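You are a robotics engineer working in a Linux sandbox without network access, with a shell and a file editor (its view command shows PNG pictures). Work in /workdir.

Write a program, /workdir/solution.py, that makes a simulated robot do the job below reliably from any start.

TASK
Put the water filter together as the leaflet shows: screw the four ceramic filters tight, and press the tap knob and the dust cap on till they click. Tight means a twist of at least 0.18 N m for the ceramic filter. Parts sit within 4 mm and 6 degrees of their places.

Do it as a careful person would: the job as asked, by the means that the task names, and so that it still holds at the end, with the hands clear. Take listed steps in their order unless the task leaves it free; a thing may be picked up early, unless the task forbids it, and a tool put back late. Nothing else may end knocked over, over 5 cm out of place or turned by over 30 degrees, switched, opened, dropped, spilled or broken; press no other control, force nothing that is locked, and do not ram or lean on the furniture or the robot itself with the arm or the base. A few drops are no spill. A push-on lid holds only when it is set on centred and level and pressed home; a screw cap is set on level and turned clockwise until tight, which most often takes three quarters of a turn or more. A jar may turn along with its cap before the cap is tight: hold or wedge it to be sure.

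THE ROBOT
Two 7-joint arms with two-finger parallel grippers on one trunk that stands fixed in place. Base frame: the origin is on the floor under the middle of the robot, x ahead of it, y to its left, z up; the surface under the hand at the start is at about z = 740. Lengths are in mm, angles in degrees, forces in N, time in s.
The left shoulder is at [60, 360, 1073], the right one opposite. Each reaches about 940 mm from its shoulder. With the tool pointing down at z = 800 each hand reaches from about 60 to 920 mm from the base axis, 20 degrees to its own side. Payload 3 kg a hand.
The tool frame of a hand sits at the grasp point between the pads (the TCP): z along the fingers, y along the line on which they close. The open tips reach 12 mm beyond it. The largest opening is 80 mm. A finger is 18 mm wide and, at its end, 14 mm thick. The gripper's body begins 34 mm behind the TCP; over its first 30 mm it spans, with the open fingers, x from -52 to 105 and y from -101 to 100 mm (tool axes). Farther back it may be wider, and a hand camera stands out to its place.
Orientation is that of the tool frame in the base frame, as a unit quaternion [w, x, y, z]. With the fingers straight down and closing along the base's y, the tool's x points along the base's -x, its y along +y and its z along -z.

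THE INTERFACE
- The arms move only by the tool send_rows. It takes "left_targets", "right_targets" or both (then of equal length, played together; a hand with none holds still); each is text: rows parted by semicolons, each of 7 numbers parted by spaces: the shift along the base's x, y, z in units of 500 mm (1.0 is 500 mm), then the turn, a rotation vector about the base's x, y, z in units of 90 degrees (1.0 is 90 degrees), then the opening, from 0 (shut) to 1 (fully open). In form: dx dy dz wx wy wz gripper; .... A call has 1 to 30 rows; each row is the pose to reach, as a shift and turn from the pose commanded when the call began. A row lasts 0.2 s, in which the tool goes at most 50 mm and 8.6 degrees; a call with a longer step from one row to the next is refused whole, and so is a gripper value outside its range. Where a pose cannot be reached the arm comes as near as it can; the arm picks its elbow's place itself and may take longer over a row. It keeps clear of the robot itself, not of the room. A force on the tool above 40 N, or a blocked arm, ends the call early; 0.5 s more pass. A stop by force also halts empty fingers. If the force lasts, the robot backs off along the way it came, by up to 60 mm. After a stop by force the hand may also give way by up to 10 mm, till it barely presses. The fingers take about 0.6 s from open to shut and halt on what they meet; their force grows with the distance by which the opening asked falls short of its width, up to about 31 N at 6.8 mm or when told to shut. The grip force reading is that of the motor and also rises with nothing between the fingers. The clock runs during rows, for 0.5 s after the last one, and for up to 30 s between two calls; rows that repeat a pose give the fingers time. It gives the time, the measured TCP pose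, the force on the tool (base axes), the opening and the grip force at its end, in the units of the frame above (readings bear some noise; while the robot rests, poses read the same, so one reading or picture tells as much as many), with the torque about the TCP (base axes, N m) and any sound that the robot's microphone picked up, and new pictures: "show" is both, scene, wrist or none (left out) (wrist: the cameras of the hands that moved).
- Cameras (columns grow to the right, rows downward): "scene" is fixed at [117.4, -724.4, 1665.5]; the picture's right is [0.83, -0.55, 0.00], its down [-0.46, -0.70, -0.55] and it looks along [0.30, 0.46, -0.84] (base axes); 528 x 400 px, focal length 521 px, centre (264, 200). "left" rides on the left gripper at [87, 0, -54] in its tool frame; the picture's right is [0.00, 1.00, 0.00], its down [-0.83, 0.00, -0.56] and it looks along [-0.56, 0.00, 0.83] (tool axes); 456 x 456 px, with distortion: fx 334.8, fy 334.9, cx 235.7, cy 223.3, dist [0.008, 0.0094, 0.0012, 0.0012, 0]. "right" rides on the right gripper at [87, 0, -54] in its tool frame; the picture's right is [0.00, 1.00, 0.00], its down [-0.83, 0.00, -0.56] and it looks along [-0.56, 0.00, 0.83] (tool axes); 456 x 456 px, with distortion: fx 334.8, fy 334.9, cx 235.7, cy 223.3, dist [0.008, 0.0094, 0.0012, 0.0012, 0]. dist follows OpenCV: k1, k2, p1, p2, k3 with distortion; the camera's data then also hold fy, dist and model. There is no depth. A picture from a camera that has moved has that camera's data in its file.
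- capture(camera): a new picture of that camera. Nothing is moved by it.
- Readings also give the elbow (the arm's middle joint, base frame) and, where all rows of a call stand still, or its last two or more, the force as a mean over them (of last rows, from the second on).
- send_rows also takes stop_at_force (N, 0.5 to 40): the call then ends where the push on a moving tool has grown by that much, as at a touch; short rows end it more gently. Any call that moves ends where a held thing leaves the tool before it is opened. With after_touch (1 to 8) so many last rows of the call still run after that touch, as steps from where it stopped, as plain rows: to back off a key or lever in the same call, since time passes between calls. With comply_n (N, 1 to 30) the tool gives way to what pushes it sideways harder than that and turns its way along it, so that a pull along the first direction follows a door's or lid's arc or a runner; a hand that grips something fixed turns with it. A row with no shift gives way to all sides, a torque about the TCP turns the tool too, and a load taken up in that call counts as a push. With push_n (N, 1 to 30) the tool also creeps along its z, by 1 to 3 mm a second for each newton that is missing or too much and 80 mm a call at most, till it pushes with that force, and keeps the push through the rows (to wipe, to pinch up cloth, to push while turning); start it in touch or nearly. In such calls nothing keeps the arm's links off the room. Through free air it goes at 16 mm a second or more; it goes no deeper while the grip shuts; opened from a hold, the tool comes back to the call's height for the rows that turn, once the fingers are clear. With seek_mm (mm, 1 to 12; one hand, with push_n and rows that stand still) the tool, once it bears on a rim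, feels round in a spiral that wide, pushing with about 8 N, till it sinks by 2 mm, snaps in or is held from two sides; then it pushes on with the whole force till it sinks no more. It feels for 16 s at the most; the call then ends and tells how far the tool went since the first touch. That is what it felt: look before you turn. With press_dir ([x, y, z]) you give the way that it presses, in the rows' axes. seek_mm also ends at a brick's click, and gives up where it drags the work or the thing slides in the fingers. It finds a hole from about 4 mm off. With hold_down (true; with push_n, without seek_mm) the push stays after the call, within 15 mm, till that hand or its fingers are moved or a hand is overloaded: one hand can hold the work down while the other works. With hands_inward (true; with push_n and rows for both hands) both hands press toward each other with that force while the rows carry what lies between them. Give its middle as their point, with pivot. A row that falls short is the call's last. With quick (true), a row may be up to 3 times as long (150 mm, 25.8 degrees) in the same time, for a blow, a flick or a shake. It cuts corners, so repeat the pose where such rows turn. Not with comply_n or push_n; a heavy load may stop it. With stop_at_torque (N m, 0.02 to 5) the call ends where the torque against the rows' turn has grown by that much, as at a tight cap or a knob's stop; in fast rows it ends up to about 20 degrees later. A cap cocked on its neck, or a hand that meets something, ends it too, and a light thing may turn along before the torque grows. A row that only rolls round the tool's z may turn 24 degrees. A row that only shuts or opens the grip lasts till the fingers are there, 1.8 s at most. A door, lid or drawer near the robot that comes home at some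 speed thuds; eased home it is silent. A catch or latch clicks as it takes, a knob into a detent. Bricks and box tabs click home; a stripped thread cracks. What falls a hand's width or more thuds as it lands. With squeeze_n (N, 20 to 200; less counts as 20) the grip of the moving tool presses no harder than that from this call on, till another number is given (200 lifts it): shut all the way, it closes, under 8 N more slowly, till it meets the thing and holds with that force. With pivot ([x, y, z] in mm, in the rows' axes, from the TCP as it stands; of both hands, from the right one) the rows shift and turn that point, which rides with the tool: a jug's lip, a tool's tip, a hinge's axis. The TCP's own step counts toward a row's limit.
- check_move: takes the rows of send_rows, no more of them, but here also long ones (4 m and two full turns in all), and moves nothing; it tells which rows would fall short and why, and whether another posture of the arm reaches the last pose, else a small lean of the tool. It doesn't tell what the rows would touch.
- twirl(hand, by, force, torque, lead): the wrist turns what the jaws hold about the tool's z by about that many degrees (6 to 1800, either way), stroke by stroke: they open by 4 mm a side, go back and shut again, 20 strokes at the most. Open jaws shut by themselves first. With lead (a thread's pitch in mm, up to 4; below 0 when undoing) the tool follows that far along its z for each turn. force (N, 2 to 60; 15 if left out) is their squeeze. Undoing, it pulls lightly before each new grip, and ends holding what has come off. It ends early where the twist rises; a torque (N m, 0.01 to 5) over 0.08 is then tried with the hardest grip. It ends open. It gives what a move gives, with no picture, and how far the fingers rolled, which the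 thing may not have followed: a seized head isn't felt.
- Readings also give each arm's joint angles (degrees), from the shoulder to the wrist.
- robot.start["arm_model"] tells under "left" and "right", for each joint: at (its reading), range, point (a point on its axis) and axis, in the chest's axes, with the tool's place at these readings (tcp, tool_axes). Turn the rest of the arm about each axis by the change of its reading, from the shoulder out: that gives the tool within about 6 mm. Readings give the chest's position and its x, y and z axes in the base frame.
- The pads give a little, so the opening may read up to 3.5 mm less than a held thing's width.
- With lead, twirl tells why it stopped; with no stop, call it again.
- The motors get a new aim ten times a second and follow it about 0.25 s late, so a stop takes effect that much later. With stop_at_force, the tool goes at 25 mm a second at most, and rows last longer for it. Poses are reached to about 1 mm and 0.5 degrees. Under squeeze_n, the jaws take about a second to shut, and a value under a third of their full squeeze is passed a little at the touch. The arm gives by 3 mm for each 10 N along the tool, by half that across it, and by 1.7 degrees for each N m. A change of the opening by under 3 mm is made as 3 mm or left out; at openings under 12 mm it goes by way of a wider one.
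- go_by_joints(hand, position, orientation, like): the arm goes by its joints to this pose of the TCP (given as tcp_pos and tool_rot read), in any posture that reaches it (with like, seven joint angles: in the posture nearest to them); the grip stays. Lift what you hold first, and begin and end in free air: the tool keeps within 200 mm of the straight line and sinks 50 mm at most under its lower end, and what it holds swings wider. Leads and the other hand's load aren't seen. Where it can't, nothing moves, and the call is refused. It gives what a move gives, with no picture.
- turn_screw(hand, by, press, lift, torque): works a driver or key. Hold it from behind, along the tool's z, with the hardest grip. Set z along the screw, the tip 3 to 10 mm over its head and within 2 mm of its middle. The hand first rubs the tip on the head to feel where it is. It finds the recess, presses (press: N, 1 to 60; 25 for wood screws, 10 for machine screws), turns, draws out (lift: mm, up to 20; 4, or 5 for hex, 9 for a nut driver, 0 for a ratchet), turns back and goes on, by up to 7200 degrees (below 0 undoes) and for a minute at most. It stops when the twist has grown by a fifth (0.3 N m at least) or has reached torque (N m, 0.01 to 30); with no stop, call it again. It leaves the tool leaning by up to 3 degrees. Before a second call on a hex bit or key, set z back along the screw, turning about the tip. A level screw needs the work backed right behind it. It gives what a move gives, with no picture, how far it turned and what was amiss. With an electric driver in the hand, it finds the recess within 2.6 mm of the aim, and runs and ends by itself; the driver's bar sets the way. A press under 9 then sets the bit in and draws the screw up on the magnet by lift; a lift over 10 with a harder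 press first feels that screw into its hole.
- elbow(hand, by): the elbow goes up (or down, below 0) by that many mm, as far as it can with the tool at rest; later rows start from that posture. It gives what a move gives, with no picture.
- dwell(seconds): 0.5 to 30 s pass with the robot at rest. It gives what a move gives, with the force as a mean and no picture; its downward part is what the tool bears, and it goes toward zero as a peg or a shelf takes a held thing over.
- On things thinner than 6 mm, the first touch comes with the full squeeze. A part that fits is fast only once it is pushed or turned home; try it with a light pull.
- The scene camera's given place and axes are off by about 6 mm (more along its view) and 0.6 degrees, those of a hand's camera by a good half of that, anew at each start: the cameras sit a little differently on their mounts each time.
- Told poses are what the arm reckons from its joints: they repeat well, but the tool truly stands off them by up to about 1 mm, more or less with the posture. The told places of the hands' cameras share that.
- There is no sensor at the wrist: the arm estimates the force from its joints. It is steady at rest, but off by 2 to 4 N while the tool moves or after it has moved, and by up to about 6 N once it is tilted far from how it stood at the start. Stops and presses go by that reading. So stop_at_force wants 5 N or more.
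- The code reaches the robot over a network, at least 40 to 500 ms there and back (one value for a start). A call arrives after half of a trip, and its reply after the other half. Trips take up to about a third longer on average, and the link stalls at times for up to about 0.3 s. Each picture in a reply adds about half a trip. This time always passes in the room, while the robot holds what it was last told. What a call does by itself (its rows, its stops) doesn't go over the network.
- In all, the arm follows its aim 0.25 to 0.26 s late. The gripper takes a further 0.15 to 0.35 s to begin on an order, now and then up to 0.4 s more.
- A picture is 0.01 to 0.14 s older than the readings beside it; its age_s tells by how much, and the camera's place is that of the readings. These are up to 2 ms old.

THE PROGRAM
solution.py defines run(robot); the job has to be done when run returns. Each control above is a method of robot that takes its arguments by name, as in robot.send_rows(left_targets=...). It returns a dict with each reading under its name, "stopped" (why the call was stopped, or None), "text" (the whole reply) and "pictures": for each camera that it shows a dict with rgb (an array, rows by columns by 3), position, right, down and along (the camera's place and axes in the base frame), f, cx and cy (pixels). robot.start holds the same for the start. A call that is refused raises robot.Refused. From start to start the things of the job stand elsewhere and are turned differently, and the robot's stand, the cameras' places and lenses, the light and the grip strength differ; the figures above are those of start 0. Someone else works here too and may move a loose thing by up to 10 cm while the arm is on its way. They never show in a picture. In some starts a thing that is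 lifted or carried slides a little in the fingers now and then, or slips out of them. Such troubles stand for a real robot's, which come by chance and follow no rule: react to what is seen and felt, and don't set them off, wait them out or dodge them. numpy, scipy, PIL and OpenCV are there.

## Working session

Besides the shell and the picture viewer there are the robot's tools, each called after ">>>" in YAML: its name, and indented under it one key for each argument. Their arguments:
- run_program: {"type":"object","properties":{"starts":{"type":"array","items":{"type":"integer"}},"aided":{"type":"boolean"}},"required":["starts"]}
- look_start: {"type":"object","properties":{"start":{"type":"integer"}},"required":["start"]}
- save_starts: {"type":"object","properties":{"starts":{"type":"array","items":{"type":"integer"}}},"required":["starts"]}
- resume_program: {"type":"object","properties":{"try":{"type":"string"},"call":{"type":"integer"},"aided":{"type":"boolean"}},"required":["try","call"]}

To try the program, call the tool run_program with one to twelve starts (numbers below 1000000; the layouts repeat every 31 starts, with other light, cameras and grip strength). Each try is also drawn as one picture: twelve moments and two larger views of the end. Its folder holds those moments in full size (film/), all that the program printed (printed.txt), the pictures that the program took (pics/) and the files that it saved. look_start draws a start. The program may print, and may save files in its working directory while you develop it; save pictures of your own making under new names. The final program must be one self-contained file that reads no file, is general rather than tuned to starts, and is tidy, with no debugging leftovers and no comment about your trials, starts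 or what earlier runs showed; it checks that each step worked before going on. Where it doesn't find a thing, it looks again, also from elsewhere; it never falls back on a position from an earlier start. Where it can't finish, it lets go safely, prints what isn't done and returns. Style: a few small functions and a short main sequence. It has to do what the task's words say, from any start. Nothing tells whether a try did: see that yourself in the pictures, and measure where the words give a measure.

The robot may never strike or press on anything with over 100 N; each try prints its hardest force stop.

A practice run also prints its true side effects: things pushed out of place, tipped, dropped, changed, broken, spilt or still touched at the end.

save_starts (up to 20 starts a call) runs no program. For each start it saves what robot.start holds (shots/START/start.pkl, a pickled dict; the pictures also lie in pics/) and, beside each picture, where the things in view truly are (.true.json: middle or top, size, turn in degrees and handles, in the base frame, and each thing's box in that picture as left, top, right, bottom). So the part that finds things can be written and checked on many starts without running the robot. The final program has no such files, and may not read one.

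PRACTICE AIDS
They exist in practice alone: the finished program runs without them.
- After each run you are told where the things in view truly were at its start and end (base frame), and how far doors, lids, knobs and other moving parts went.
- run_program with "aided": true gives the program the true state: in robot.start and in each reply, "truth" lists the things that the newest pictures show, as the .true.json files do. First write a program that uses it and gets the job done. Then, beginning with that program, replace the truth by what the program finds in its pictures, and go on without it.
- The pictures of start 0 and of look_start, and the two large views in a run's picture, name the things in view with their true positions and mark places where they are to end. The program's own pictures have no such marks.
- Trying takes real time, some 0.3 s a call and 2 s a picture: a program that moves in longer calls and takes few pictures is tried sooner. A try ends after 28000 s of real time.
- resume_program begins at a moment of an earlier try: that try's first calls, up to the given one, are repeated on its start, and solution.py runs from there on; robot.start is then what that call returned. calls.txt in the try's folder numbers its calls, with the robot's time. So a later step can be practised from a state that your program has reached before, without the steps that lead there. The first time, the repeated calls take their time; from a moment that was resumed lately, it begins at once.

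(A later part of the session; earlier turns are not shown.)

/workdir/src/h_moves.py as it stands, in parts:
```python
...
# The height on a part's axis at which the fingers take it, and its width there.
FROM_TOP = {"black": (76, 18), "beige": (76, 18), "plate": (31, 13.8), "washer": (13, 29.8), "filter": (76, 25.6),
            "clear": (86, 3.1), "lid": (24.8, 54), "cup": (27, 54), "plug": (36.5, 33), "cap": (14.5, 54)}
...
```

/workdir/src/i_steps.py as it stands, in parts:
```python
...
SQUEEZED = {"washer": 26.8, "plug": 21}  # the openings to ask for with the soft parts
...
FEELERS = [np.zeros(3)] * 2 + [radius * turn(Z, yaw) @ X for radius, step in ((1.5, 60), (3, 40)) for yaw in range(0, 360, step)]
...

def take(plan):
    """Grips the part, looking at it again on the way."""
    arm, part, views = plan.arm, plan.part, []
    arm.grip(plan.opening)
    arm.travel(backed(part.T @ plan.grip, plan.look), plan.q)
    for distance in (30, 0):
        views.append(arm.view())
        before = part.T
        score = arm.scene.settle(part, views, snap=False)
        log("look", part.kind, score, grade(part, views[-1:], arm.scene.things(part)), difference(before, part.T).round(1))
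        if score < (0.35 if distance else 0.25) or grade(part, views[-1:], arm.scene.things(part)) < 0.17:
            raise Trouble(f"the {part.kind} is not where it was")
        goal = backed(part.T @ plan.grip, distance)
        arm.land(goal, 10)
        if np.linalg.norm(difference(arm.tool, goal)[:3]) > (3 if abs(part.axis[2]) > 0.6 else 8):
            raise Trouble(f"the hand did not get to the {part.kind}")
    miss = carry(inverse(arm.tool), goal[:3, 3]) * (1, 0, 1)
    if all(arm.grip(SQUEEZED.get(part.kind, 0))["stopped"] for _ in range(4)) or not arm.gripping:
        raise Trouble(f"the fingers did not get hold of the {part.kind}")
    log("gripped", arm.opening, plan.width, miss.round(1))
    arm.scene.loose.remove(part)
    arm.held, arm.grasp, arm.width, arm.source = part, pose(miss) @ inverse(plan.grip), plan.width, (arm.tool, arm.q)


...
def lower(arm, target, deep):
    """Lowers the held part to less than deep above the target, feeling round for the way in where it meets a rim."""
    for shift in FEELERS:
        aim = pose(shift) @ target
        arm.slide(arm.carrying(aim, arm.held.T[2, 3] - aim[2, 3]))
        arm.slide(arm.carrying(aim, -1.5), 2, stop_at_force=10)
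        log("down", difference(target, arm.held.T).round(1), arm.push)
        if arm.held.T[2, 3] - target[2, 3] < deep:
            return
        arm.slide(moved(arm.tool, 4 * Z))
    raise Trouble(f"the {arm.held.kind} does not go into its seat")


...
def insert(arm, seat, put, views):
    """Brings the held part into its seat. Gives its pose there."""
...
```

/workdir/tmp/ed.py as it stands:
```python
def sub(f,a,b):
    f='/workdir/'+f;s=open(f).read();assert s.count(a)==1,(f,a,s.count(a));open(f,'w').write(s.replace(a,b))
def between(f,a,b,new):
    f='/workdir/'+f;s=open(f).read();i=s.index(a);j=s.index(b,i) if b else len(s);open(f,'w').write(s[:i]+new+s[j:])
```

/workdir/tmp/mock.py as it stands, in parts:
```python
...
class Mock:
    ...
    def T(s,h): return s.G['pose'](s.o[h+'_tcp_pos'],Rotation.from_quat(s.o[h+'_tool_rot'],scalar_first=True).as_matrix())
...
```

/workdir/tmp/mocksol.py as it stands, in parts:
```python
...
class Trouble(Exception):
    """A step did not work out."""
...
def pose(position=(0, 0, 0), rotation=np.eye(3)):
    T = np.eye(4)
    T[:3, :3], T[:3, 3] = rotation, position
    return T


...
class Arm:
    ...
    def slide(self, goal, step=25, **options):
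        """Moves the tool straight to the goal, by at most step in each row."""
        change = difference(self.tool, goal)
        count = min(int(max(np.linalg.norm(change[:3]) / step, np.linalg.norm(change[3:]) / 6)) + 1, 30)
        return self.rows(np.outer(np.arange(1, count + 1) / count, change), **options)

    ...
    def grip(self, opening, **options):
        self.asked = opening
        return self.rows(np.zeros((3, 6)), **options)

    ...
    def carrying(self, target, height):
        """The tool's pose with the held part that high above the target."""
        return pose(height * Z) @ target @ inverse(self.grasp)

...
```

```bash
cd /workdir && cat src/a_head.py src/b_parts.py src/g_survey.py
```

```text
"""Assembles the water filter in the order of its leaflet. Lengths are in mm, poses are 4x4 matrices."""
import collections
import contextlib
import copy
import itertools
import re
from functools import cached_property

import cv2
import numpy as np
from numpy.linalg import inv as inverse
from scipy import ndimage
from scipy.spatial.transform import Rotation

TABLE, MAT = 740.0, 749.0
X, Y, Z = np.eye(3)


class Trouble(Exception):
    """A step did not work out."""


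class Refusal(Trouble):
    """The robot would not make a move."""


# ---------------------------------------------------------------- poses

def unit(v):
    return v / (np.linalg.norm(v, axis=-1, keepdims=True) + 1e-12)


def turn(axis, degrees):
    return Rotation.from_rotvec(np.multiply(axis, degrees), degrees=True).as_matrix()


def pose(position=(0, 0, 0), rotation=np.eye(3)):
    T = np.eye(4)
    T[:3, :3], T[:3, 3] = rotation, position
    return T


def carry(T, points):
    return np.asarray(points, float) @ T[:3, :3].T + T[:3, 3]


def moved(T, shift, degrees=(0, 0, 0)):
    """T shifted along the base's axes and turned about its own origin."""
    return pose(T[:3, 3] + shift, turn(degrees, 1) @ T[:3, :3])


def difference(A, B):
    """The shift and the turn (a rotation vector in degrees) that lead from A to B."""
    return np.r_[B[:3, 3] - A[:3, 3], Rotation.from_matrix(B[:3, :3] @ A[:3, :3].T).as_rotvec(degrees=True)]


def angle(u, v):
    return np.degrees(np.arctan2(np.linalg.norm(np.cross(u, v)), np.dot(u, v)))


def aligning(u, v):
    """The shortest rotation that takes direction u to direction v."""
    return turn(unit(np.cross(u, v) + 1e-9 * X), angle(u, v))


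def heading(v):
    return np.degrees(np.arctan2(v[1], v[0]))


# ---------------------------------------------------------------- the parts

# Middle and reach of each colour in log(red / green), log(blue / green) and brightness.
COLOURS = {"pale": (0.01, -0.07, 200, 0.13, 0.16, 155), "black": (-0.05, -0.04, 15, 0.2, 0.18, 58),
           "red": (0.9, -0.2, 80, 0.55, 0.4, 200), "blue": (-0.5, 0.35, 80, 0.42, 0.23, 200),
           "yellow": (0.12, -0.95, 80, 0.25, 0.5, 200), "brown": (0.15, -0.28, 70, 0.13, 0.17, 100),
           "tint": (-0.26, 0.05, 110, 0.19, 0.12, 200), "green": (-0.25, -0.18, 80, 0.16, 0.13, 200)}


class Shape:
    """Solids of revolution with parallel axes. A solid is (x, y, profile); a profile runs
    anticlockwise through corners (radius, height, colour of the face that follows)."""

    def __init__(self, *solids, clear=False):
        self.solids, self.clear, self.fields, self.colours = solids, clear, [], []
        faces, rings = [], []
        for x, y, profile in solids:
            corners = np.array([corner[:2] for corner in profile], float)
            normals = unit(np.roll(corners, -1, 0) - corners)[:, ::-1] * [1, -1]
            for i, (r, h, colour) in enumerate(profile):
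                r1, h1 = corners[(i + 1) % len(corners)]
                if r or r1:
                    faces.append([x, y, r, h, r1, h1, *normals[i]])
                    self.colours.append(list(COLOURS).index(colour) if colour else -1)
                if r:
                    rings.append([x, y, r, h, *normals[i], *normals[i - 1]])
            inside = np.zeros((400, 220), np.uint8)
            cv2.fillPoly(inside, [np.round(corners + [0, 120]).astype(np.int32)], 1)
            field = ndimage.distance_transform_edt(1 - inside) - ndimage.distance_transform_edt(inside) + inside
            self.fields.append((x, y, field))
        self.faces, self.rings = np.array(faces), np.array(rings)
        self.radius, self.height = self.rings[:, 2].max(), self.rings[:, 3].max()
        self.skin, self.normals, face = self.on_faces(max(4, self.radius / 8))
        self.telling = list(set(self.colours) - {-1, 0}) or [0]
        self.colours = np.array(self.colours)[face]

    @staticmethod
    def around(rows, angles):
        """Points and normals for rows of (x, y, radius, height, normal's radial and axial part)."""
        x, y, r, h, radial, axial = rows.T
        c, s = np.cos(angles), np.sin(angles)
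        return np.c_[x + r * c, y + r * s, h], np.c_[radial * c, radial * s, axial]

    @staticmethod
    def spread(counts):
        """For so many samples on each item: the item's index and the sample's place in 0..1."""
        index = np.repeat(np.arange(len(counts)), counts)
        return index, (np.arange(len(index)) - (np.cumsum(counts) - counts)[index] + 0.5) / counts[index]

    def along_faces(self, step):
        f = self.faces
        index, part = self.spread(np.maximum(np.linalg.norm(f[:, 4:6] - f[:, 2:4], axis=1) // step, 1).astype(int))
        f = f[index]
        return np.c_[f[:, :2], f[:, 2:4] + part[:, None] * (f[:, 4:6] - f[:, 2:4]), f[:, 6:]], index

    def on_faces(self, step):
        """Points all over the surface, with their normals and the faces that they lie on."""
        rows, face = self.along_faces(step)
        index, part = self.spread(np.maximum(6.3 * rows[:, 2] // step, 3).astype(int))
        return *self.around(rows[index], 2 * np.pi * part), face[index]

    def outline(self, eye, step):
        """Points, tangents, normals and weights of the rims and of the silhouette as seen from eye."""
        index, part = self.spread(np.maximum(6.3 * self.rings[:, 2] // step, 8).astype(int))
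        rims, after = self.around(self.rings[index, :6], 2 * np.pi * part)
        before = self.around(self.rings[index][:, [0, 1, 2, 3, 6, 7]], 2 * np.pi * part)[1]
        crease = (before * (eye - rims)).sum(1) * (after * (eye - rims)).sum(1) > 0
        rim_tangents = np.c_[-np.sin(2 * np.pi * part), np.cos(2 * np.pi * part), 0 * part]
        rows = self.along_faces(step)[0]
        rows = rows[rows[:, 4] > 0.05]
        away = eye[:2] - rows[:, :2]
        cosine = (rows[:, 2] - rows[:, 5] * (eye[2] - rows[:, 3]) / rows[:, 4]) / (np.linalg.norm(away, axis=1) + 1e-6)
        rows, away, cosine = (a[np.abs(cosine) < 1] for a in (rows, away, cosine))
        angles = (np.arctan2(away[:, 1], away[:, 0]) + np.outer([-1, 1], np.arccos(cosine))).ravel()
        sides, side_normals = self.around(np.tile(rows, (2, 1)), angles)
        side_tangents = np.cross(side_normals, np.c_[-np.sin(angles), np.cos(angles), 0 * angles])
        return (np.r_[rims, sides], np.r_[rim_tangents, side_tangents], np.r_[unit(before + after), side_normals],
                np.r_[np.where(crease, 0.4 - 0.4 * (before * after).sum(1), 1), np.ones(len(sides))])

    def hides(self, points, eye):
        """Whether the shape lies between each point and the eye."""
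        hidden = np.zeros(len(points), bool)
        rays = eye - points
        middle = [0, 0, self.height / 2] - points
        near = np.linalg.norm(np.cross(unit(rays), middle), axis=1) < 1.2 * np.hypot(self.radius, self.height / 2)
        if self.clear or not near.any():
            return hidden
        x, y, r0, h0, r1, h1 = self.faces[:, :6].T
        ox, oy, oh = points[near, :1] - x, points[near, 1:2] - y, points[near, 2:] - h0
        dx, dy, dh = rays[near, :1], rays[near, 1:2], rays[near, 2:] + 1e-9
        flat = h0 == h1
        rise, spread = np.where(flat, 1, h1 - h0), np.where(flat, r1 - r0, 1)
        r, dr = r0 + oh * (r1 - r0) / rise, dh * (r1 - r0) / rise
        a, b, c = dx * dx + dy * dy - dr * dr + 1e-9, ox * dx + oy * dy - r * dr, ox * ox + oy * oy - r * r
        root = b * b - a * c
        t = np.where(flat, -oh / dh, (np.array([-1, 1])[:, None, None] * np.sqrt(np.abs(root)) - b) / a)
        part = np.where(flat, (np.hypot(ox + t * dx, oy + t * dy) - r0) / spread, (oh + t * dh) / rise)
        hidden[near] = ((flat | (root > 0)) & (part >= 0) & (part <= 1) & (t > 0) & (t < 1)).any((0, 2))
        return hidden

    def lowest(self, rotation):
        """The height of the lowest point when the shape is turned so about its origin."""
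        return (self.rings[:, [0, 1, 3]] @ rotation[2] - self.rings[:, 2] * np.hypot(*rotation[2, :2])).min()

    def distance(self, points):
        found = np.inf
        for x, y, field in self.fields:
            row = np.clip(points[..., 2] + 120.5, 0, 399).astype(int)
            column = np.minimum(np.hypot(points[..., 0] - x, points[..., 1] - y) + 0.5, 219).astype(int)
            found = np.minimum(found, field[row, column])
        return found


def solid(colour, *corners, at=(0, 0)):
    """A solid of one colour; a corner that names a colour changes it from there on."""
    profile = []
    for r, h, *name in corners:
        colour = name[0] if name else colour
        profile.append((r, h, colour))
    return *at, profile


def cartridge(colour, nub):
    return Shape(solid(colour, (0, 0), (19.9, 0), (19.9, 55), (15, 59), (9, 59, nub), (9, 79), (8, 80), (0, 80)))


STUDS = [(30, 30), (-30, 30), (-30, -30), (30, -30)]
TAP, SOCKETS = (98, 0), {"black": (0, -32), "beige": (0, 32)}
SOCKET = (21.3, 50), (26.3, 50), (26.3, 70), (22.3, 70)
SHAPES = {
    "tank": Shape(solid("blue", (0, 0), (75, 0), (75, 44, None), (75, 140), (71.7, 140), (71.7, 50, "pale"), (0, 50)),
                  solid("pale", (0, 33), (4.5, 33), (4.5, 54), (13, 54), (13, 84), (9.5, 84), (8, 60), (0, 60), at=TAP),
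                  solid("black", *SOCKET, at=SOCKETS["black"]), solid("brown", *SOCKET, at=SOCKETS["beige"])),
    "knob": Shape(solid("pale", (0, 0), (6.3, 0), (7.2, 3), (7.2, 20, "red"), (12.8, 20), (12.8, 32), (11, 34), (0, 34))),
    "black": cartridge("black", "black"),
    "beige": cartridge("brown", "brown"),
    "plate": Shape(solid("blue", (0, 0), (71, 0), (71, 7), (79.2, 7), (79.2, 22.6), (76, 22.6), (76, 11), (6.9, 11),
                         (6.9, 41), (0, 41)),
                   *[solid("pale", (0, 11), (5, 11), (5, 31), (4, 32), (0, 32), at=stud) for stud in STUDS]),
    "washer": Shape(solid("red", (6.7, 0), (14.9, 0), (14.9, 8), (6.7, 8))),
    "filter": Shape(solid("pale", (0, 16), (5.5, 16), (7.3, 0), (18.9, 0), (18.9, 11.5), (18.4, 56.5), (14, 62.5),
                          (12.8, 62.5), (12.8, 78.3), (11.1, 80), (0, 80))),
    "clear": Shape(solid("tint", (71.8, 0), (74.9, 0), (74.9, 98), (71.8, 98)), clear=True),
    "lid": Shape(solid("blue", (23.2, 0), (71, 0), (71, 7), (78, 7), (78, 11), (27, 11), (27, 27), (23.2, 27))),
    "cup": Shape(solid("pale", (0, 0), (20.3, 0), (21, 14), (27, 14), (27, 27), (19.3, 27), (17.4, 4), (0, 4))),
    "plug": Shape(solid("yellow", (0, 0), (14.5, 0), (16.5, 2), (16.5, 33), (14.5, 35), (0, 35))),
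    "cap": Shape(solid("black", (0, 14), (18, 14), (18, 0), (27, 0), (27, 17), (24, 20), (0, 20))),
}


class Part:
    def __init__(self, kind, T, shape=None):
        self.kind, self.shape, self.T, self.detours = kind, shape or SHAPES[kind], T, 0

    @property
    def axis(self):
        return self.T[:3, 2]

    @property
    def middle(self):
        return carry(self.T, [0, 0, self.shape.height / 2])

    def hides(self, points, eye):
        back = inverse(self.T)
        return self.shape.hides(carry(back, points), carry(back, eye))

    def distance(self, points):
        return self.shape.distance(carry(inverse(self.T), points))


def joined(parts):
    """The shape of upright parts taken together, in the frame of the first."""
    return Shape(*[(x + dx, y + dy, [(r, h + z, colour) for r, h, colour in profile])
                   for part in parts for x, y, z in carry(inverse(parts[0].T), [part.T[:3, 3]])
                   for dx, dy, profile in part.shape.solids], clear=parts[0].shape.clear)


class Block:
    """A box with the given half sizes about the origin of T, and a margin to be kept round it."""

    def __init__(self, T, half, margin=0):
        self.T, self.half, self.margin = T, np.array(half), margin

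    def hides(self, points, eye):
        points, eye = carry(inverse(self.T), points), carry(inverse(self.T), eye)
        crossings = (np.array([-self.half, self.half])[:, None] - points) / (eye - points + 1e-9)
        return np.maximum(crossings.min(0).max(1), 0) < np.minimum(crossings.max(0).min(1), 1)

    def distance(self, points):
        beyond = np.abs(carry(inverse(self.T), points)) - self.half
        return np.linalg.norm(np.maximum(beyond, 0), axis=-1) + np.minimum(beyond.max(-1), 0) - self.margin

# ---------------------------------------------------------------- finding things

ASIDE = (0, 25, -25, 45, -45, 10, -10, 35)  # each new attempt at a step looks from another direction


def look_round(arm, aims):
    """The views that the arm gets of the aims, each (point, distance, azimuth, elevation)."""
    arm.other.park()
    views = []
    for aim in aims:
        try:
            views.append(arm.look_at(*aim))
        except Trouble as trouble:
            print("One view is left out:", trouble)
    return views


def sweep(arms):
    """Views of the whole mat and its surroundings."""
    middle, aside, views = arms[0].scene.mat.T[:3, 3], ASIDE[arms[0].scene.mishaps], []
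    for arm in arms:
        views += look_round(arm, [(middle + (x, y * arm.sign, 0), 400, azimuth * arm.sign + aside, elevation) for x, y, azimuth, elevation in
                                  ((0, 460, 0, 80), (110, 400, 10, 55), (-20, 270, 0, 85), (110, 220, -15, 55), (0, 50, 0, 80))])
    return views


def calibrate(arm, tank):
    """Finds the tilt of the arm's camera from views all round the tank. Gives these views."""
    aside = ASIDE[arm.scene.mishaps] - 35 * arm.sign
    views = look_round(arm, [(tank.middle + 20 * Z, 250, azimuth + aside, elevation)
                             for azimuth, elevation in ((-80, 66), (0, 50), (80, 66), (0, 85))])
    if len(views) < 3:
        raise Trouble(f"the {arm.side} hand cannot look round the tank")
    for windows, tilting in (((12, 8, 5), False), ((8, 5, 4, 3, 2, 2, 1.5), True)):
        fit(tank, tank.T, [5, 5, 0.3, 0.1, 0.1, 5], views, (), windows, calibrate=tilting)
    log("calibration", arm.side, agreement(tank, views), (arm.camera.pads - PADS).round(2), arm.camera.tilt.round(2))
    if agreement(tank, views) < 0.4:
        raise Trouble(f"the {arm.side} camera could not be calibrated on the tank")
    return views


def survey(arms):
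    """Finds the mat, the leaflet, the tank and the loose parts."""
    scene, aside = arms[0].scene, ASIDE[arms[0].scene.mishaps]
    views = [view for arm in arms for view in look_round(arm, [([540, 260 * arm.sign, MAT], 540, aside, 75)])]
    scene.mat = find_mat(views)
    views += sweep(arms[::-1])
    for arm in arms:
        arm.camera.find_pads([view for view in views if view.camera is arm.camera])
    scene.fixtures = find_leaflet(views, scene.mat)
    scene.find_tank(views)
    views += [view for arm in arms for view in calibrate(arm, scene.stack[0])]
    scene.mat = find_mat(views)
    scene.fixtures = find_leaflet(views, scene.mat) or scene.fixtures
    scene.update(views)
```

```bash
cd /workdir && grep -n "get hold" runs/03[5-7]*/log.txt | cut -c1-120; ls runs/037_start241; sed -n 1,3p runs/037_start241/calls.txt | cut -c1-600; cat tmp/dev_head2.py tmp/dev_main.py
```

```text
runs/035_start159/log.txt:181: 204 TROUBLE the fingers did not get hold of the washer
runs/035_start172/log.txt:91: 131 TROUBLE the fingers did not get hold of the washer
runs/035_start175/log.txt:99: 135 TROUBLE the fingers did not get hold of the washer
runs/036_start213/log.txt:98: 152 TROUBLE the fingers did not get hold of the washer
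runs/036_start213/log.txt:391: 305 TROUBLE the fingers did not get hold of the plug
runs/037_start202/log.txt:380: 345 TROUBLE the fingers did not get hold of the plug
runs/037_start241/log.txt:87: 159 TROUBLE the fingers did not get hold of the washer
runs/037_start241/log.txt:150: 203 TROUBLE the fingers did not get hold of the washer
calls.txt
film
film.png
log.txt
pics
printed.txt
solution.py
state_111.pkl
state_133.pkl
state_162.pkl
state_184.pkl
state_209.pkl
state_235.pkl
state_262.pkl
state_286.pkl
state_313.pkl
state_403.pkl
state_493.pkl
state_52.pkl
state_582.pkl
state_712.pkl
state_740.pkl
state_769.pkl
state_796.pkl
state_84.pkl
state_843.pkl
state_867.pkl
v000.pkl
v001.pkl
v002.pkl
v003.pkl
v004.pkl
v005.pkl
v006.pkl
v007.pkl
v008.pkl
v009.pkl
v010.pkl
v011.pkl
v012.pkl
v013.pkl
v014.pkl
v015.pkl
v016.pkl
v017.pkl
v018.pkl
v019.pkl
v020.pkl
v021.pkl
v022.pkl
v023.pkl
v024.pkl
v025.pkl
v026.pkl
v027.pkl
v028.pkl
v029.pkl
v030.pkl
v031.pkl
v032.pkl
v033.pkl
v034.pkl
v035.pkl
v036.pkl
v037.pkl
v038.pkl
v039.pkl
v040.pkl
v041.pkl
v042.pkl
v043.pkl
v044.pkl
v045.pkl
v046.pkl
v047.pkl
v048.pkl
v049.pkl
v050.pkl
v051.pkl
v052.pkl
v053.pkl
v054.pkl
v055.pkl
v056.pkl
v057.pkl
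v058.pkl
v059.pkl
v060.pkl
v061.pkl
v062.pkl
v063.pkl
v064.pkl
v065.pkl
v066.pkl
v067.pkl
v068.pkl
v069.pkl
v070.pkl
v071.pkl
v072.pkl
v073.pkl
v074.pkl
v075.pkl
v076.pkl
v077.pkl
v078.pkl
v079.pkl
v080.pkl
v081.pkl
v082.pkl
v083.pkl
v084.pkl
v085.pkl
v086.pkl
v087.pkl
v088.pkl
v089.pkl
v090.pkl
v091.pkl
v092.pkl
v093.pkl
v094.pkl
v095.pkl
v096.pkl
v097.pkl
v098.pkl
v099.pkl
v100.pkl
v101.pkl
v102.pkl
v103.pkl
v104.pkl
v105.pkl
v106.pkl
v107.pkl
v108.pkl
v109.pkl
v110.pkl
v111.pkl
v112.pkl
v113.pkl
v114.pkl
v115.pkl
v116.pkl
v117.pkl
v118.pkl
v119.pkl
v120.pkl
v121.pkl
v122.pkl
v123.pkl
v124.pkl
v125.pkl
v126.pkl
v127.pkl
v128.pkl
v129.pkl
v130.pkl
v131.pkl
v132.pkl
v133.pkl
v134.pkl
v135.pkl
v136.pkl
v137.pkl
v138.pkl
v139.pkl
v140.pkl
v141.pkl
v142.pkl
v143.pkl
v144.pkl
v145.pkl
v146.pkl
v147.pkl
v148.pkl
v149.pkl
v150.pkl
v151.pkl
v152.pkl
v153.pkl
v154.pkl
v155.pkl
v156.pkl
v157.pkl
v158.pkl
v159.pkl
v160.pkl
v161.pkl
v162.pkl
v163.pkl
v164.pkl
v165.pkl
v166.pkl
v167.pkl
v168.pkl
v169.pkl
v170.pkl
v171.pkl
v172.pkl
v173.pkl
v174.pkl
v175.pkl
v176.pkl
v177.pkl
v178.pkl
v179.pkl
v180.pkl
v181.pkl
v182.pkl
v183.pkl
v184.pkl
v185.pkl
v186.pkl
v187.pkl
v188.pkl
v189.pkl
v190.pkl
v191.pkl
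1 3.0 s go_by_joints
2 5.5 s go_by_joints
3 5.8 s capture


import pickle,time,os,hashlib,glob
LOG=open('log.txt','w');T00=time.process_time();W00=time.time()
def log(*a):
    print('%4d'%(time.process_time()-T00),*[round(float(x),2) if isinstance(x,(float,np.floating)) else x for x in a],file=LOG,flush=True)
np.set_printoptions(suppress=True,linewidth=170)
SHOTS=[];TRUTH=[];CALLS=[0];ARMS=[]
def snapshot(robot):
    s=ARMS[0].scene
    return dict(mat=(s.mat.T,s.mat.half),leaf=[(b.T,b.half) for b in s.fixtures],stack=[(p.kind,p.T) for p in s.stack],loose=[(p.kind,p.T) for p in s.loose],
        arms={a.side:dict(pads=a.camera.pads,tilt=a.camera.tilt,gains=a.camera.gains,asked=a.asked,held=a.held and (a.held.kind,a.held.T),grasp=a.grasp) for a in ARMS},
        start={k:v for k,v in robot.start.items() if k in('arm_model','chest position','chest axes')},calls=CALLS[0])
def restore(d,arms):
    s=arms[0].scene;s.mat=Block(*d['mat']);s.fixtures=[Block(*b) for b in d['leaf']];s.stack=[Part(*p) for p in d['stack']];s.loose=[Part(*p) for p in d['loose']]
    for a in arms:
        e=d['arms'][a.side];a.camera.pads,a.camera.tilt,a.camera.gains,a.asked,a.grasp=e['pads'],e['tilt'],e['gains'],e['asked'],e['grasp'];a.held=e['held'] and Part(*e['held'])
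def checkpoint(robot,name):
    pickle.dump(snapshot(robot),open('state_%d.pkl'%CALLS[0],'wb'));log('==',name,'wall',int(time.time()-W00),'call',CALLS[0])
def hook(robot):
    capture,oldview=robot.capture,Arm.view;got=[0]
    class Proxy:
        def __getattr__(s,k): return getattr(robot,k)
        def capture(s,**a): got[0]=capture(**a);return got[0]
    def view(self):
        self.robot=Proxy();v=oldview(self);c=got[0];p=c['pictures'][self.side];CALLS[0]+=1
        if 'truth' in c: TRUTH[:]=c['truth']
        pickle.dump(dict(side=self.side,pic=p,tool=self.tool,q=self.q,opening=self.opening,gains=self.camera.gains,pads=self.camera.pads,tilt=self.camera.tilt,truth=c.get('truth'),snap=snapshot(robot),
             held=self.held and (self.held.kind,self.tool@self.grasp),parts=[(t.kind,t.T) for t in (self.scene.stack+self.scene.loose if self.scene else [])]),open('v%03d.pkl'%len(SHOTS),'wb'))
        SHOTS.append(0);LOG.write('v%d'%(len(SHOTS)-1))
        return v
    Arm.view=view
    oldcheck=check_grasp
    def check(arm,view):
        oldcheck(arm,view)
        t=[t for t in TRUTH if np.linalg.norm(t['centre']-arm.held.middle)<15]
        if t: log('     truth-est',(t[0]['centre']-arm.held.middle).round(1),'tilt',t[0]['tilt'],round(angle(arm.held.axis,Z)))
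    globals()['check_grasp']=check
    old=Arm.call
    def call(self,control,**a):
        try: r=old(self,control,**a)
        except Trouble as e:
            log('  REFUSED',control,self.q.round().tolist(),'->',np.round(a.get('like',0)).tolist(),np.round(a.get('position',0)).tolist(),e);raise
        CALLS[0]+=1
        snd=[l for l in r['text'].split('\n') if l.startswith('heard')]
        if r['stopped'] or snd or control not in('send_rows','go_by_joints'): log('  call',CALLS[0],control,{k:v for k,v in a.items() if 'targets' not in k and k not in('position','like','orientation')},'|',(r['stopped'] or '')[:95],snd,r[self.side+'_contact_force'],self.tool[:3,3].round(1))
        self.last=r
        return r
    Arm.call=call

# dev wrappers
_survey,_mount,_run=survey,mount,run
def survey(arms):
    robot=arms[0].robot;scene=arms[0].scene;ARMS[:]=arms
    key='/workdir/tmp/cache3_'+hashlib.md5(np.round(robot.start['pictures']['right']['position']+robot.start['pictures']['left']['position'],1).tobytes()).hexdigest()[:8]+'.pkl'
    if RESUME: restore(RESUME[0],arms);SEATS[:]=SEATS[len(scene.stack)-1:]
    elif USE_CACHE and os.path.exists(key): restore(pickle.load(open(key,'rb')),arms)
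    else:
        _survey(arms);pickle.dump(snapshot(robot),open(key,'wb'))
    log([(p.kind,*p.middle.round().astype(int).tolist()) for p in scene.stack+scene.loose])
    log('leaflet',[carry(b.T,box_corners((-b.half[0],b.half[0]),(-140,),(100,))).round().tolist() for b in scene.fixtures])
def mount(arms,seat):
    checkpoint(arms[0].robot,seat[:3]);_mount(arms,seat)
    if TRUTH and seat.kind in('clear','cap'):
        two_views([a for a in arms if not a.parked][0])
        log('truth',[(t['name'][-9:],*np.round(t['centre']).astype(int).tolist(),int(t['yaw']),t['tilt']) for t in TRUTH if (t['centre'][2]>810 and 'washer' not in t['name'])])
_centre=centre
def centre(arms):
    checkpoint(arms[0].robot,('centre',0));_centre(arms)
    if TRUTH: log('final',[(t['name'][-9:],*np.round(t['centre']).astype(int).tolist(),int(t['yaw'])) for t in TRUTH if (t['centre'][2]>810 and t['name'][-4:] in('tank','late',' lid',' cup',' cap'))])
RESUME=[];USE_CACHE=True
def run(robot):
    if robot.start['time_s']>0:
        d=pickle.load(open(open('/workdir/tmp/resume.txt').read().strip(),'rb'));d=d.get('snap',d);CALLS[0]=d['calls'];RESUME.append(d)
        robot.start={**robot.start,**d['start'],'pictures':pickle.load(open('/workdir/shots/0/start.pkl','rb'))['pictures']}
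    hook(robot);_run(robot);log('end',CALLS[0])
```

```bash
cd /workdir && sed -n 80,92p runs/037_start241/log.txt | cut -c1-260; echo ...; sed -n 143,155p runs/037_start241/log.txt | cut -c1-260; echo; sed -n 92,102p runs/036_start213/log.txt | cut -c1-260; echo; sed -n 385,395p runs/036_start213/log.txt | cut -c1-260; cat tmp/griptest.py; cat runs/038_start241/log.txt | cut -c1-200 | head -60
```

```text
 153 down [ 0.6 -0.9  1.1 -0.3 -0.2 -0.3] 3.0
v48v49 155 inspect plate 0.64 [ 0.6 -0.8  1.4  0.   0.2 -0.4]
 155 == ('washer', 'plate', (30, 30, 11)) wall 534 call 162
 156 plan washer [ 587. -372.  744.] 3.18 2.04 right 0.0 [  2.  19.  -3. 132.   2.  29.  -7.]
v50 158 look washer 0.85 0.85 [-1.4  0.  -0.3  0.  -0.  -0. ]
v51 159 look washer 0.88 0.88 [ 0.3  0.2 -0.8  0.  -0.  -0. ]
 159   call 170 send_rows {} | stopped in row 2 (right hand): the held thing left the tool; the commanded pose is now the meas [] [1.3, 1.3, 1.6] [ 585.9 -371.5  752.3]
 159 TROUBLE the fingers did not get hold of the washer
v52v53v54v55 163 base plate 0.6 [ 2.9 -0.7 -1.2  0.   0.  -0.5]
 163 turn [ 0.   0.   0.5 -0.  -0.   0. ]
 166 == ('washer', 'plate', (30, 30, 11)) wall 576 call 184
 174 plan washer [ 586. -372.  744.] 2.95 1.97 right 0.0 [ 33.  22. -32. 131.  23.  31.  20.]
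v56 175 look washer 0.85 0.85 [-0.4  0.4 -0.2 -0.  -0.   0. ]
...
v75v76 199 inspect washer 0.82 [ 2.  -0.9 -0.1 -0.   0.  -0. ]
 199 == ('washer', 'plate', (30, -30, 11)) wall 728 call 262
 201 plan washer [ 401. -352.  744.] 9.8 8.09 right 12.0 [  7.  -2.  -9. 164.  32.  22.  56.]
v77 203 look washer 0.79 0.79 [-1.1  0.4 -0.2 -0.  -0.  -0. ]
v78 203 look washer 0.83 0.76 [-0.  -0.  -0.7  0.   0.   0. ]
 203   call 271 send_rows {'stop_at_force': 10} | stopped in row 13 (right hand): the force on the tool passed its limit at 40 N (the readings ar [] [2.3, 1.1, 1.0] [ 400.1 -354.2  752.9]
 203   call 272 send_rows {} | stopped in row 3 (right hand): the held thing left the tool; the commanded pose is now the meas [] [1.5, 1.0, 0.7] [ 400.  -354.1  752.9]
 203 TROUBLE the fingers did not get hold of the washer
v79v80v81v82 208 base plate 0.59 [ 5.1 -0.3 -2.6 -0.  -0.   0. ]
 208 turn [ 0.   0.   0.3 -0.  -0.   0.1]
 211 == ('washer', 'plate', (30, -30, 11)) wall 773 call 286
 213 plan washer [ 400. -352.  744.] 9.72 8.35 right 12.0 [  6.  -3.  -8. 165.  33.  22.  58.]
v83 215 look washer 0.78 0.78 [-0.4  0.2 -0.1 -0.  -0.  -0. ]

v55v56 149 inspect plate 0.51 [ 0.5 -0.6  0.3 -0.  -0.   0.2]
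 149 == ('washer', 'plate', (30, 30, 11)) wall 528 call 190
 151 plan washer [ 794. -428.  753.] 4.3 2.24 right 0.0 [-3. 48. -3. 78.  2. 54. -9.]
v57 152 look washer 0.85 0.85 [ 0.2  0.4 -0.2  0.   0.   0. ]
v58 152 look washer 0.88 0.87 [ 0.6  0.1 -1.2  0.  -0.  -0. ]
 152   call 200 send_rows {} | stopped in row 3 (right hand): the held thing left the tool; the commanded pose is now the meas [] [0.3, -0.8, 1.0] [ 795.  -427.2  760.2]
 152 TROUBLE the fingers did not get hold of the washer
v59v60v61v62 157 base plate 0.7 [ 0.8 -2.4 -1.4  0.   0.  -0.2]
 157 turn [ 0.   0.   0.3 -0.  -0.   0. ]
 159 == ('washer', 'plate', (30, 30, 11)) wall 569 call 215
 167 plan washer [ 552. -418.  753.] 3.36 1.74 right 0.0 [  3.  14.  -9. 138.   5.  28.  17.]

 303 == ('plug', 'cup', (0, 0, 4)) wall 1775 call 767
 304 plan plug [581. 537. 758.] 1.6 0.89 left 0.0 [-12.  19.  -7. 127.   4.  34. -40.]
v164 305 look plug 0.78 0.78 [ 0.4 -0.4 -0.3 -0.  -0.  -0. ]
v165 305 look plug 0.79 0.8 [-0.   0.2  0.1 -0.   0.   0. ]
 305   call 775 send_rows {} | stopped in row 3 (left hand): the held thing left the tool; the commanded pose is now the measu [] [-3.1, -0.3, 2.3] [582.3 536.6 777.1]
 305   call 776 send_rows {} | stopped in row 3 (left hand): the held thing left the tool; the commanded pose is now the measu [] [-2.9, 0.1, -0.3] [582.1 536.4 777. ]
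 305 TROUBLE the fingers did not get hold of the plug
v166v167v168v169 308 base lid 0.77 [ 1.4  0.9 -2.4 -0.   0.  -0. ]
 308 == ('plug', 'cup', (0, 0, 4)) wall 1798 call 790
 311 plan plug [582. 537. 758.] 2.5 1.4 left 0.0 [-25.  19.   6. 127.  -3.  34.  14.]
v170 312 look plug 0.79 0.79 [-0.  -0.3 -0.2  0.   0.  -0. ]

def mount(arms,seat):
    scene=arms[0].scene
    part=min([p for p in scene.loose if p.kind=='washer'],key=lambda p:np.linalg.norm(p.middle-(587,-372,744)))
    plan=pick_plans(arms[0],part)[0];arm=plan.arm;arm.other.park()
    arm.grip(plan.opening);arm.travel(backed(part.T@plan.grip,plan.look),plan.q);views=[arm.view()]
    scene.settle(part,views,snap=False);arm.land(backed(part.T@plan.grip,30),10);views.append(arm.view());scene.settle(part,views,snap=False)
    print('washer z',part.T[2,3],'offset',arm.offset)
    goal=part.T@plan.grip
    for dz in (3,2,1,0,2,1,0):
        for ask in (26.8,26.8,26):
            arm.grip(plan.opening);r=arm.land(moved(goal,dz*Z),10);out=[]
            for k in range(2):
                r=arm.grip(ask);out+=[arm.opening,r['right_grip_force'],(r['stopped'] or '')[-40:]]
            print(dz,ask,'z %.1f'%arm.tool[2,3],*out)
            arm.grip(plan.opening);arm.slide(backed(goal,10))
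    raise KeyError
   0 [('tank', 485, 126, 818), ('knob', 387, 125, 829), ('beige', 485, 94, 838), ('black', 485, 158, 838), ('plate', 485, 126, 902), ('lid', 335, 415, 763), ('clear', 559, 548, 797), ('filter', 406, -
   0 leaflet [[[682.0, 22.0, 741.0], [640.0, -426.0, 741.0]]]
v0v1   3   call 171 send_rows {} | stopped in row 3 (right hand): the held thing left the tool; the commanded pose is now the meas [] [-0.5, 0.6, 1.3] [ 585.9 -371.5  754.2]
   3   call 189 send_rows {} | stopped in row 3 (right hand): the held thing left the tool; the commanded pose is now the meas [] [2.1, 1.5, 1.5] [ 585.4 -371.7  753.7]
```

```bash
cd /workdir && cp -r src tmp/bak_038 && cat > tmp/e1.py <<'EOF'
import sys; sys.path.insert(0,'tmp')
from ed import *
sub('src/h_moves.py','"washer": (13, 29.8)','"washer": (14, 29.8)')
sub('src/i_steps.py','''    if all(arm.grip(SQUEEZED.get(part.kind, 0))["stopped"] for _ in range(4)) or not arm.gripping:
        raise Trouble(f"the fingers did not get hold of the {part.kind}")
''','''    shut(plan)
''')
sub('src/i_steps.py','''def take(plan):
''','''def shut(plan):
    """Shuts the fingers till they stay on the part; a soft one may give way at first."""
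    for _ in range(3):
        if not all(plan.arm.grip(SQUEEZED.get(plan.part.kind, 0))["stopped"] for _ in range(3)) and plan.arm.gripping:
            return
        plan.arm.grip(plan.opening)
    raise Trouble(f"the fingers did not get hold of the {plan.part.kind}")


def take(plan):
''')
sub('src/i_steps.py','''    for shift in FEELERS:
        aim = pose(shift) @ target
        arm.slide(arm.carrying(aim, arm.held.T[2, 3] - aim[2, 3]))
        arm.slide(arm.carrying(aim, -1.5), 2, stop_at_force=10)
''','''    end = 0.5 if arm.held.kind == "washer" else -1.5  # the fingertips reach almost as low as a washer
    for shift in FEELERS:
        aim = pose(shift) @ target
        arm.slide(arm.carrying(aim, arm.held.T[2, 3] - aim[2, 3]))
        arm.slide(arm.carrying(aim, end), 2, stop_at_force=10)
''')
EOF
python tmp/e1.py && ./mk.sh && cp solution.py tmp/mocksol.py && export OMP_NUM_THREADS=1 OPENBLAS_NUM_THREADS=1 && timeout 400 python tmp/mocktest.py 5 | tail -15
```

```text
only 15
   mock: unreachable right [ 290. -207.  808.] [[-10.  -1.  45. 168.  -2.  23.  -5.]]
The water filter is put together.
layout 5 339 calls 100 s
```

```bash
cd /workdir && cat src/e_scene.py
```

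```text
# ---------------------------------------------------------------- the scene

COUNTS = {"plate": 1, "lid": 1, "clear": 1, "filter": 4, "black": 1, "beige": 1, "cap": 1, "cup": 1, "plug": 1, "knob": 1, "washer": 4}
FLOORS = {"tank": 50, "plate": 11, "lid": 11}
LEAFLET_LINES = np.linspace(-203, 203, 5)  # the upright lines between its pictures


def gaps(balls, things):
    """The distance of each sphere (x, y, z, radius) from the nearest of the things."""
    found = np.full(balls.shape[:-1], 99.0)
    for thing in things:
        found = np.minimum(found, thing.distance(balls[..., :3]) - balls[..., 3])
    return found


def grid(step, low=(180, -750), high=(950, 750)):
    return np.stack(np.meshgrid(*[np.arange(a, b, step) for a, b in zip(low, high)], indexing="ij"), -1).astype(float)


def find_mat(views):
    """The green mat, as a block."""
    places = np.insert(grid(3), 2, MAT, axis=2)
    green = sum(view.colours[-1][view.cells(places)] * view.free[view.cells(places)] for view in views)
    seen = sum(view.free[view.cells(places)] for view in views)
    labels, count = ndimage.label(ndimage.binary_opening(green > 0.45 * seen, iterations=2))
    large = np.bincount(labels.ravel())[labels] * (labels > 0) > 500
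    if not large.any():
        raise Trouble("the mat was not found")
    middle, size, yaw = cv2.minAreaRect(np.float32(places[large, :2]))
    return Block(pose([*middle, TABLE], turn(Z, yaw)), [size[0] / 2 + 1, size[1] / 2 + 1, MAT - TABLE])


def feature_points(views):
    """Points in space where features that match between two views meet."""
    sift, matcher, found = cv2.SIFT_create(contrastThreshold=0.02), cv2.BFMatcher(), []
    features = [sift.detectAndCompute(np.uint8(view.image.mean(2).clip(0, 255)), view.free) for view in views]
    for (a, (keys_a, marks_a)), (b, (keys_b, marks_b)) in itertools.combinations(zip(views, features), 2):
        if min(len(keys_a), len(keys_b)) < 2:
            continue
        pairs = [(keys_a[best.queryIdx].pt, keys_b[best.trainIdx].pt)
                 for best, second in matcher.knnMatch(marks_a, marks_b, k=2) if best.distance < 0.8 * second.distance]
        pixels = np.reshape(pairs, (-1, 2, 2))
        ray_a, ray_b, base = a.rays(pixels[:, 0]), b.rays(pixels[:, 1]), b.eye - a.eye
        normal = np.cross(ray_a, ray_b)
        length = (np.cross(base, ray_b) * normal).sum(1) / ((normal ** 2).sum(1) + 1e-9)
        good = (np.abs(unit(normal) @ base) < 3) & (np.linalg.norm(normal, axis=1) > 0.15) & (length > 80) & (length < 900)
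        found.extend(a.eye + (length[:, None] * ray_a)[good])
    return np.reshape(found, (-1, 3))


def find_leaflet(views, mat):
    """The leaflet's leaning board with the room behind it, as a list of at most one block."""
    points = feature_points(views)
    points = points[(points[:, 2] > MAT + 10) & (mat.distance(points * [1, 1, 0] + TABLE * Z) > 10)]
    best, chance = points[:0], np.random.default_rng(0)
    for _ in range(1500 * (len(points) > 20)):
        a, b, c = points[chance.choice(len(points), 3, replace=False)]
        normal = unit(np.cross(b - a, c - a))
        near = np.abs((points - a) @ normal) < 4
        if 0.2 < abs(normal[2]) < 0.75 and near.sum() > len(best):
            best = points[near]
    if len(best) < 20:
        return []
    normal = np.linalg.svd(best - best.mean(0), full_matrices=False)[2][2]
    normal *= np.sign(normal[2])
    sideways = unit(np.cross(Z, normal))
    frame = pose(best.mean(0), np.c_[sideways, np.cross(normal, sideways), normal])
    foot, across = (TABLE - frame[2, 3]) / frame[2, 1], np.arange(-400, 400, 2)
    places = carry(frame, box_corners(across, foot + np.arange(20, 160, 4), [0]).reshape(len(across), -1, 3))
    shown = [view.free[view.cells(places)] for view in views]
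    lines = sum(seen * ndimage.convolve1d(np.log(view.image[view.cells(places)].mean(2) + 20), [1, 0, -2, 0, 1], axis=0)
                for view, seen in zip(views, shown)) / (sum(shown) + 0.5)
    lines = ndimage.maximum_filter1d(np.median(lines, axis=1), 3)
    grid_lines = sum(np.interp(across + offset, across, lines) for offset in LEAFLET_LINES)
    covered = (np.abs(carry(inverse(frame), best)[:, 0] - across[:, None]) < LEAFLET_LINES[-1] + 10).sum(1)
    middle = across[np.argmax(grid_lines * covered ** 2.0)]
    return [Block(frame @ pose([middle, foot + 140, -98]), [LEAFLET_LINES[-1] + 22, 180, 100])]


def attitudes(kind, fallen):
    """The ways in which a part of this kind may rest; more of them if it may have fallen."""
    upright = [turn(Z, yaw) for yaw in {"tank": range(0, 360, 20), "plate": range(0, 90, 15)}.get(kind, [0])]
    lying = [turn(Z, yaw) @ turn(Y, 90) for yaw in range(0, 360, 15)]
    if fallen and kind in ("knob", "cup", "cap"):
        return upright + lying + [turn(Y, 180)]
    return upright + lying * (kind in ("knob", "black", "beige", "filter", "plug") or fallen > 1 and kind == "washer")


def resting(kind, rotation, place):
    """The pose of a part that rests with its middle above that place."""
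    shape = SHAPES[kind]
    return pose([*(place - rotation @ Z * shape.height / 2)[:2], place[2] - shape.lowest(rotation)], rotation)


class Scene:
    """What is known of the table: the mat, the leaflet, the stack that is built so far and the loose parts."""

    def __init__(self):
        self.mat, self.stack, self.loose = Block(pose([550, 0, TABLE]), [1, 1, 1]), [], []
        self.mishaps, self.flaws = 0, []
        self.fixtures = [Block(pose([600, 0, TABLE]), [400, 800, 200])]  # all the room that is not yet seen

    @property
    def ground(self):
        return [self.mat, Block(pose([600, 0, TABLE - 50]), [2000, 2000, 50])]

    def things(self, *without):
        return [thing for thing in self.fixtures + self.stack + self.loose if thing not in without]

    def floor(self, places):
        """The points under these places (x, y) on which something would come to rest."""
        points = np.insert(places, 2, MAT - 1, axis=1)
        points[:, 2] = np.where(self.mat.distance(points) < 0, MAT, TABLE)
        for part in self.stack:
            if part.kind in FLOORS:
                points[np.linalg.norm(places - part.middle[:2], axis=1) < 72, 2] = part.T[2, 3] + FLOORS[part.kind]
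        return points

    def guesses(self, kind, views, count):
        """The best rough matches for a part of this kind."""
        shape, found, best = SHAPES[kind], [], []
        places = self.floor(grid(4 if shape.radius < 50 else 6).reshape(-1, 2))
        places = places[np.all(np.abs(places - self.mat.T[:3, 3]) < np.abs(self.mat.T[:3, :3]) @ self.mat.half + (110, 260, 999), axis=1)]
        middles = places + Z * min(shape.radius, shape.height / 2)
        seen = np.array([view.sees(middles, self.things()) for view in views])
        likely = sum(shown * view.hints(shape, middles) for view, shown in zip(views, seen)) > 0.6 * seen.sum(0)
        places, seen = places[likely], seen[:, likely]
        tiles = np.unique(places // (160, 160, 40), axis=0, return_inverse=True)[1]
        for tile in np.unique(tiles):
            inside = tiles == tile
            middle = places[inside].mean(0)
            useful = np.argsort(-seen[:, inside].mean(1) * [1 + unit(view.eye - middle)[2] for view in views])[:4]
            for rotation in attitudes(kind, self.mishaps):
                grades = rough_grades(Part(kind, resting(kind, rotation, middle)), places[inside] - middle,
                                      [views[i] for i in useful], seen[useful][:, inside])
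                found += [(grades[i], places[inside][i], rotation) for i in np.argsort(-grades)[:12] if grades[i] > 0.07]
        for _, place, rotation in sorted(found, key=lambda guess: -guess[0]):
            part = Part(kind, resting(kind, rotation, place))
            if len(best) < count and all(np.linalg.norm(part.middle - other.middle) > 25 or part.axis @ other.axis < 0 for other in best):
                best.append(part)
        return best

    def leaning(self, part, rotation):
        """The pose in which a part comes to rest across the mat's edge, if on the flat it is turned so."""
        poses = []
        for axis, lean in itertools.product(self.mat.T[:3, :2].T, range(-30, 31)):
            T = resting(part.kind, turn(axis, lean) @ rotation, np.r_[part.middle[:2], TABLE])
            points = carry(T, part.shape.skin)
            over = self.mat.distance(points * [1, 1, 0] + (MAT - 1) * Z) < 0
            poses.append(moved(T, np.max(MAT - points[over, 2], initial=0) * Z))
        return min(poses, key=lambda T: carry(T, part.shape.height / 2 * Z)[2])

    def settle(self, part, views, snap=True):
        """Fits a roughly known part to the views, most likely lying or standing flat. Gives its grade.
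        With snap, it is then set right down on the floor."""
        floor = self.floor(np.r_[[part.middle], part.middle + 1.2 * (carry(part.T, part.shape.skin) - part.middle)][:, :2])
        level = np.sign(part.axis[2]) * Z if abs(part.axis[2]) > 0.7 else unit(part.axis * [1, 1, 0])
        flat = resting(part.kind, aligning(part.axis, level) @ part.T[:3, :3], floor[0])
        uneven, slope = np.ptp(floor[:, 2]) > 0, 7 if max(part.shape.radius, part.shape.height) > 50 else 22
        others, wide, rotation = self.things(part), [4, 4, 4, slope, slope, 8], part.T[:3, :3]
        score = refine(part, views, others, pose(part.middle), flat, [4, 4, 0.4 if snap else 1, 0.1, 0.1, 8], wide, 8 if uneven else 3)
        if uneven and score < 0.7 and floor[0, 2] <= MAT:
            tilted = Part(part.kind, self.leaning(part, flat[:3, :3]))
            second = refine(tilted, views, others, pose(tilted.middle), tilted.T, [3, 3, 1.5, 2, 2, 8], wide, 3)
            score, part.T = (second, tilted.T) if second > score + 0.04 else (score, part.T)
        for _ in range(3 * (self.mishaps > 0 and part.kind != "tank" and 0.1 < score < 0.5)):
            askew = Part(part.kind, part.T)
            second = refine(askew, views, others, pose(part.middle), part.T, wide, [10, 10, 12, 20, 20, 20]) - 0.06
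            if second <= score:
                break
            score, part.T = second, askew.T
        if len(part.shape.solids) == 1:  # a round part keeps its roll, and with it the grip that is planned on it
            part.T = pose(part.T[:3, 3], aligning(rotation @ Z, part.axis) @ rotation)
        sunk = floor[:, 2].min() - part.T[2, 3] - part.shape.lowest(part.T[:3, :3])
        if snap and -3 < sunk < 5:
            part.T = moved(part.T, sunk * Z)
        return score

    def has_room(self, part, found):
        """Whether the part overlaps neither the known things nor those just found."""
        skin = carry(part.T, part.shape.skin)
        return (all((thing.distance(skin) < -2).mean() < 0.05 for thing in self.things() + found)
                and all(np.linalg.norm(other.middle - part.middle) > (6 if other.kind == part.kind or other in self.stack else 18)
                        for other in self.loose + self.stack + found))

    def showing(self, part, views):
        """The nearest of the views that show most of the part."""
        points, others = some(30, carry(part.T, part.shape.skin + 2 * part.shape.normals))[0], self.things(part)
        bare = max(np.sum(gaps(np.insert(points, 3, 0, axis=1), others) > 0), 15)
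        shown = [view for view in views if view.sees(points, others).sum() > 0.6 * bare]
        return sorted(shown, key=lambda view: np.linalg.norm(view.eye - part.middle))[:4]

    def sift(self, graded, least):
        """Those of the graded parts that reach the least grade and leave room for each other, the best first."""
        found = []
        for score, part in sorted(graded, key=lambda entry: -entry[0]):
            if score > least and self.has_room(part, found):
                found.append(part)
        return found

    def search(self, kind, views, count, hunches=()):
        """Up to so many parts of this kind that the views show and that are not yet known."""
        graded = []
        for part in [part for part in hunches if part.kind == kind] + self.guesses(kind, views, 2 * count + 15):
            if len(graded) > 2 * count + 3 and len(self.sift(graded, 0.5)) >= count:
                break
            if near := self.showing(part, views):
                hollow = kind == "cap" and part.axis[2] < -0.7  # its closed side has no edge that the hollow one lacks
                graded.append((self.settle(part, near) * (1 + 0.18 * hollow), part))
        return self.sift(graded, 0.2 if kind == "tank" else 0.35)[:count]

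    def move_stack(self, part, T):
        """Moves the whole stack so that this part of it has the pose T."""
        change = T @ inverse(part.T)
        for member in self.stack:
            member.T = change @ member.T

    def locate(self, base, views):
        """Measures where the stack stands, by one of its parts and those on top of it; the fittings on a round
        body tell its turn. Tells whether the part was seen."""
        members = [part for part in self.stack[self.stack.index(base):] if part.shape.clear == base.shape.clear]
        if base.kind == "plate" and len(members) <= len(STUDS):  # the washers' play and the bare threads' shading would mislead
            members, views = [base], [view.evened() for view in views]
        seen = Part(base.kind, moved(base.T, (MAT - self.stack[0].T[2, 3]) * Z), joined(members))
        others, keyed = self.things(*members), base.kind in ("tank", "plate")
        score = track(seen, views, others, seen.T, 12, 16 * keyed)
        log("base", base.kind, score, difference(base.T, seen.T).round(1))
        if score < 0.3:
            return False
        if keyed:
            body, *fittings = seen.shape.solids
            body, seen = Part(base.kind, seen.T, Shape(body)), Part(base.kind, seen.T, Shape(*fittings))
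            track(seen, views, others + [body], seen.T, 0, 6)
            log("turn", difference(body.T, seen.T).round(1))
            seen.T = pose(body.T[:3, 3], seen.T[:3, :3])
        self.move_stack(base, seen.T)
        return True

    def find_tank(self, views):
        """Looks for the tank anywhere in the views; what is built on it goes with it. The tap and the
        colours of the sockets tell which way it faces; if they don't, it has not turned."""
        known, self.stack = self.stack, []
        found = self.search("tank", views, 1)
        near, self.stack = found and self.showing(found[0], views), known or found
        if not near:
            raise Trouble("the tank was not found")
        body, *fittings = SHAPES["tank"].solids
        yaws = heading(self.stack[0].T[:, 0]), heading(found[0].T[:, 0]), heading(-found[0].T[:, 0])
        poses = [pose([*found[0].T[:2, 3], MAT], turn(Z, yaw)) for yaw in yaws]
        grades = [grade(Part("tank", T, Shape(*fittings)), near, [Part("tank", T, Shape(body))]) for T in poses]
        log("tank", np.round(yaws), np.round(grades, 2))
        self.move_stack(self.stack[0], poses[np.argmax(np.add(grades, (0.1, 0, 0)))])

    def update(self, views, hunches=()):
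        """Forgets the loose parts that the views don't bear out, and looks in them for all that are missing."""
        base = [part for part in self.stack if part.kind in FLOORS][-1]
        if (near := self.showing(base, views)) and not self.locate(base, near):
            self.find_tank(views)
        for part in self.loose[:]:
            if (near := self.showing(part, views)) and self.settle(part, near) < 0.35:
                self.loose.remove(part)
        for kind, count in COUNTS.items():
            if missing := count - sum(part.kind == kind for part in self.stack + self.loose):
                self.loose += self.search(kind, views, missing, hunches)
```

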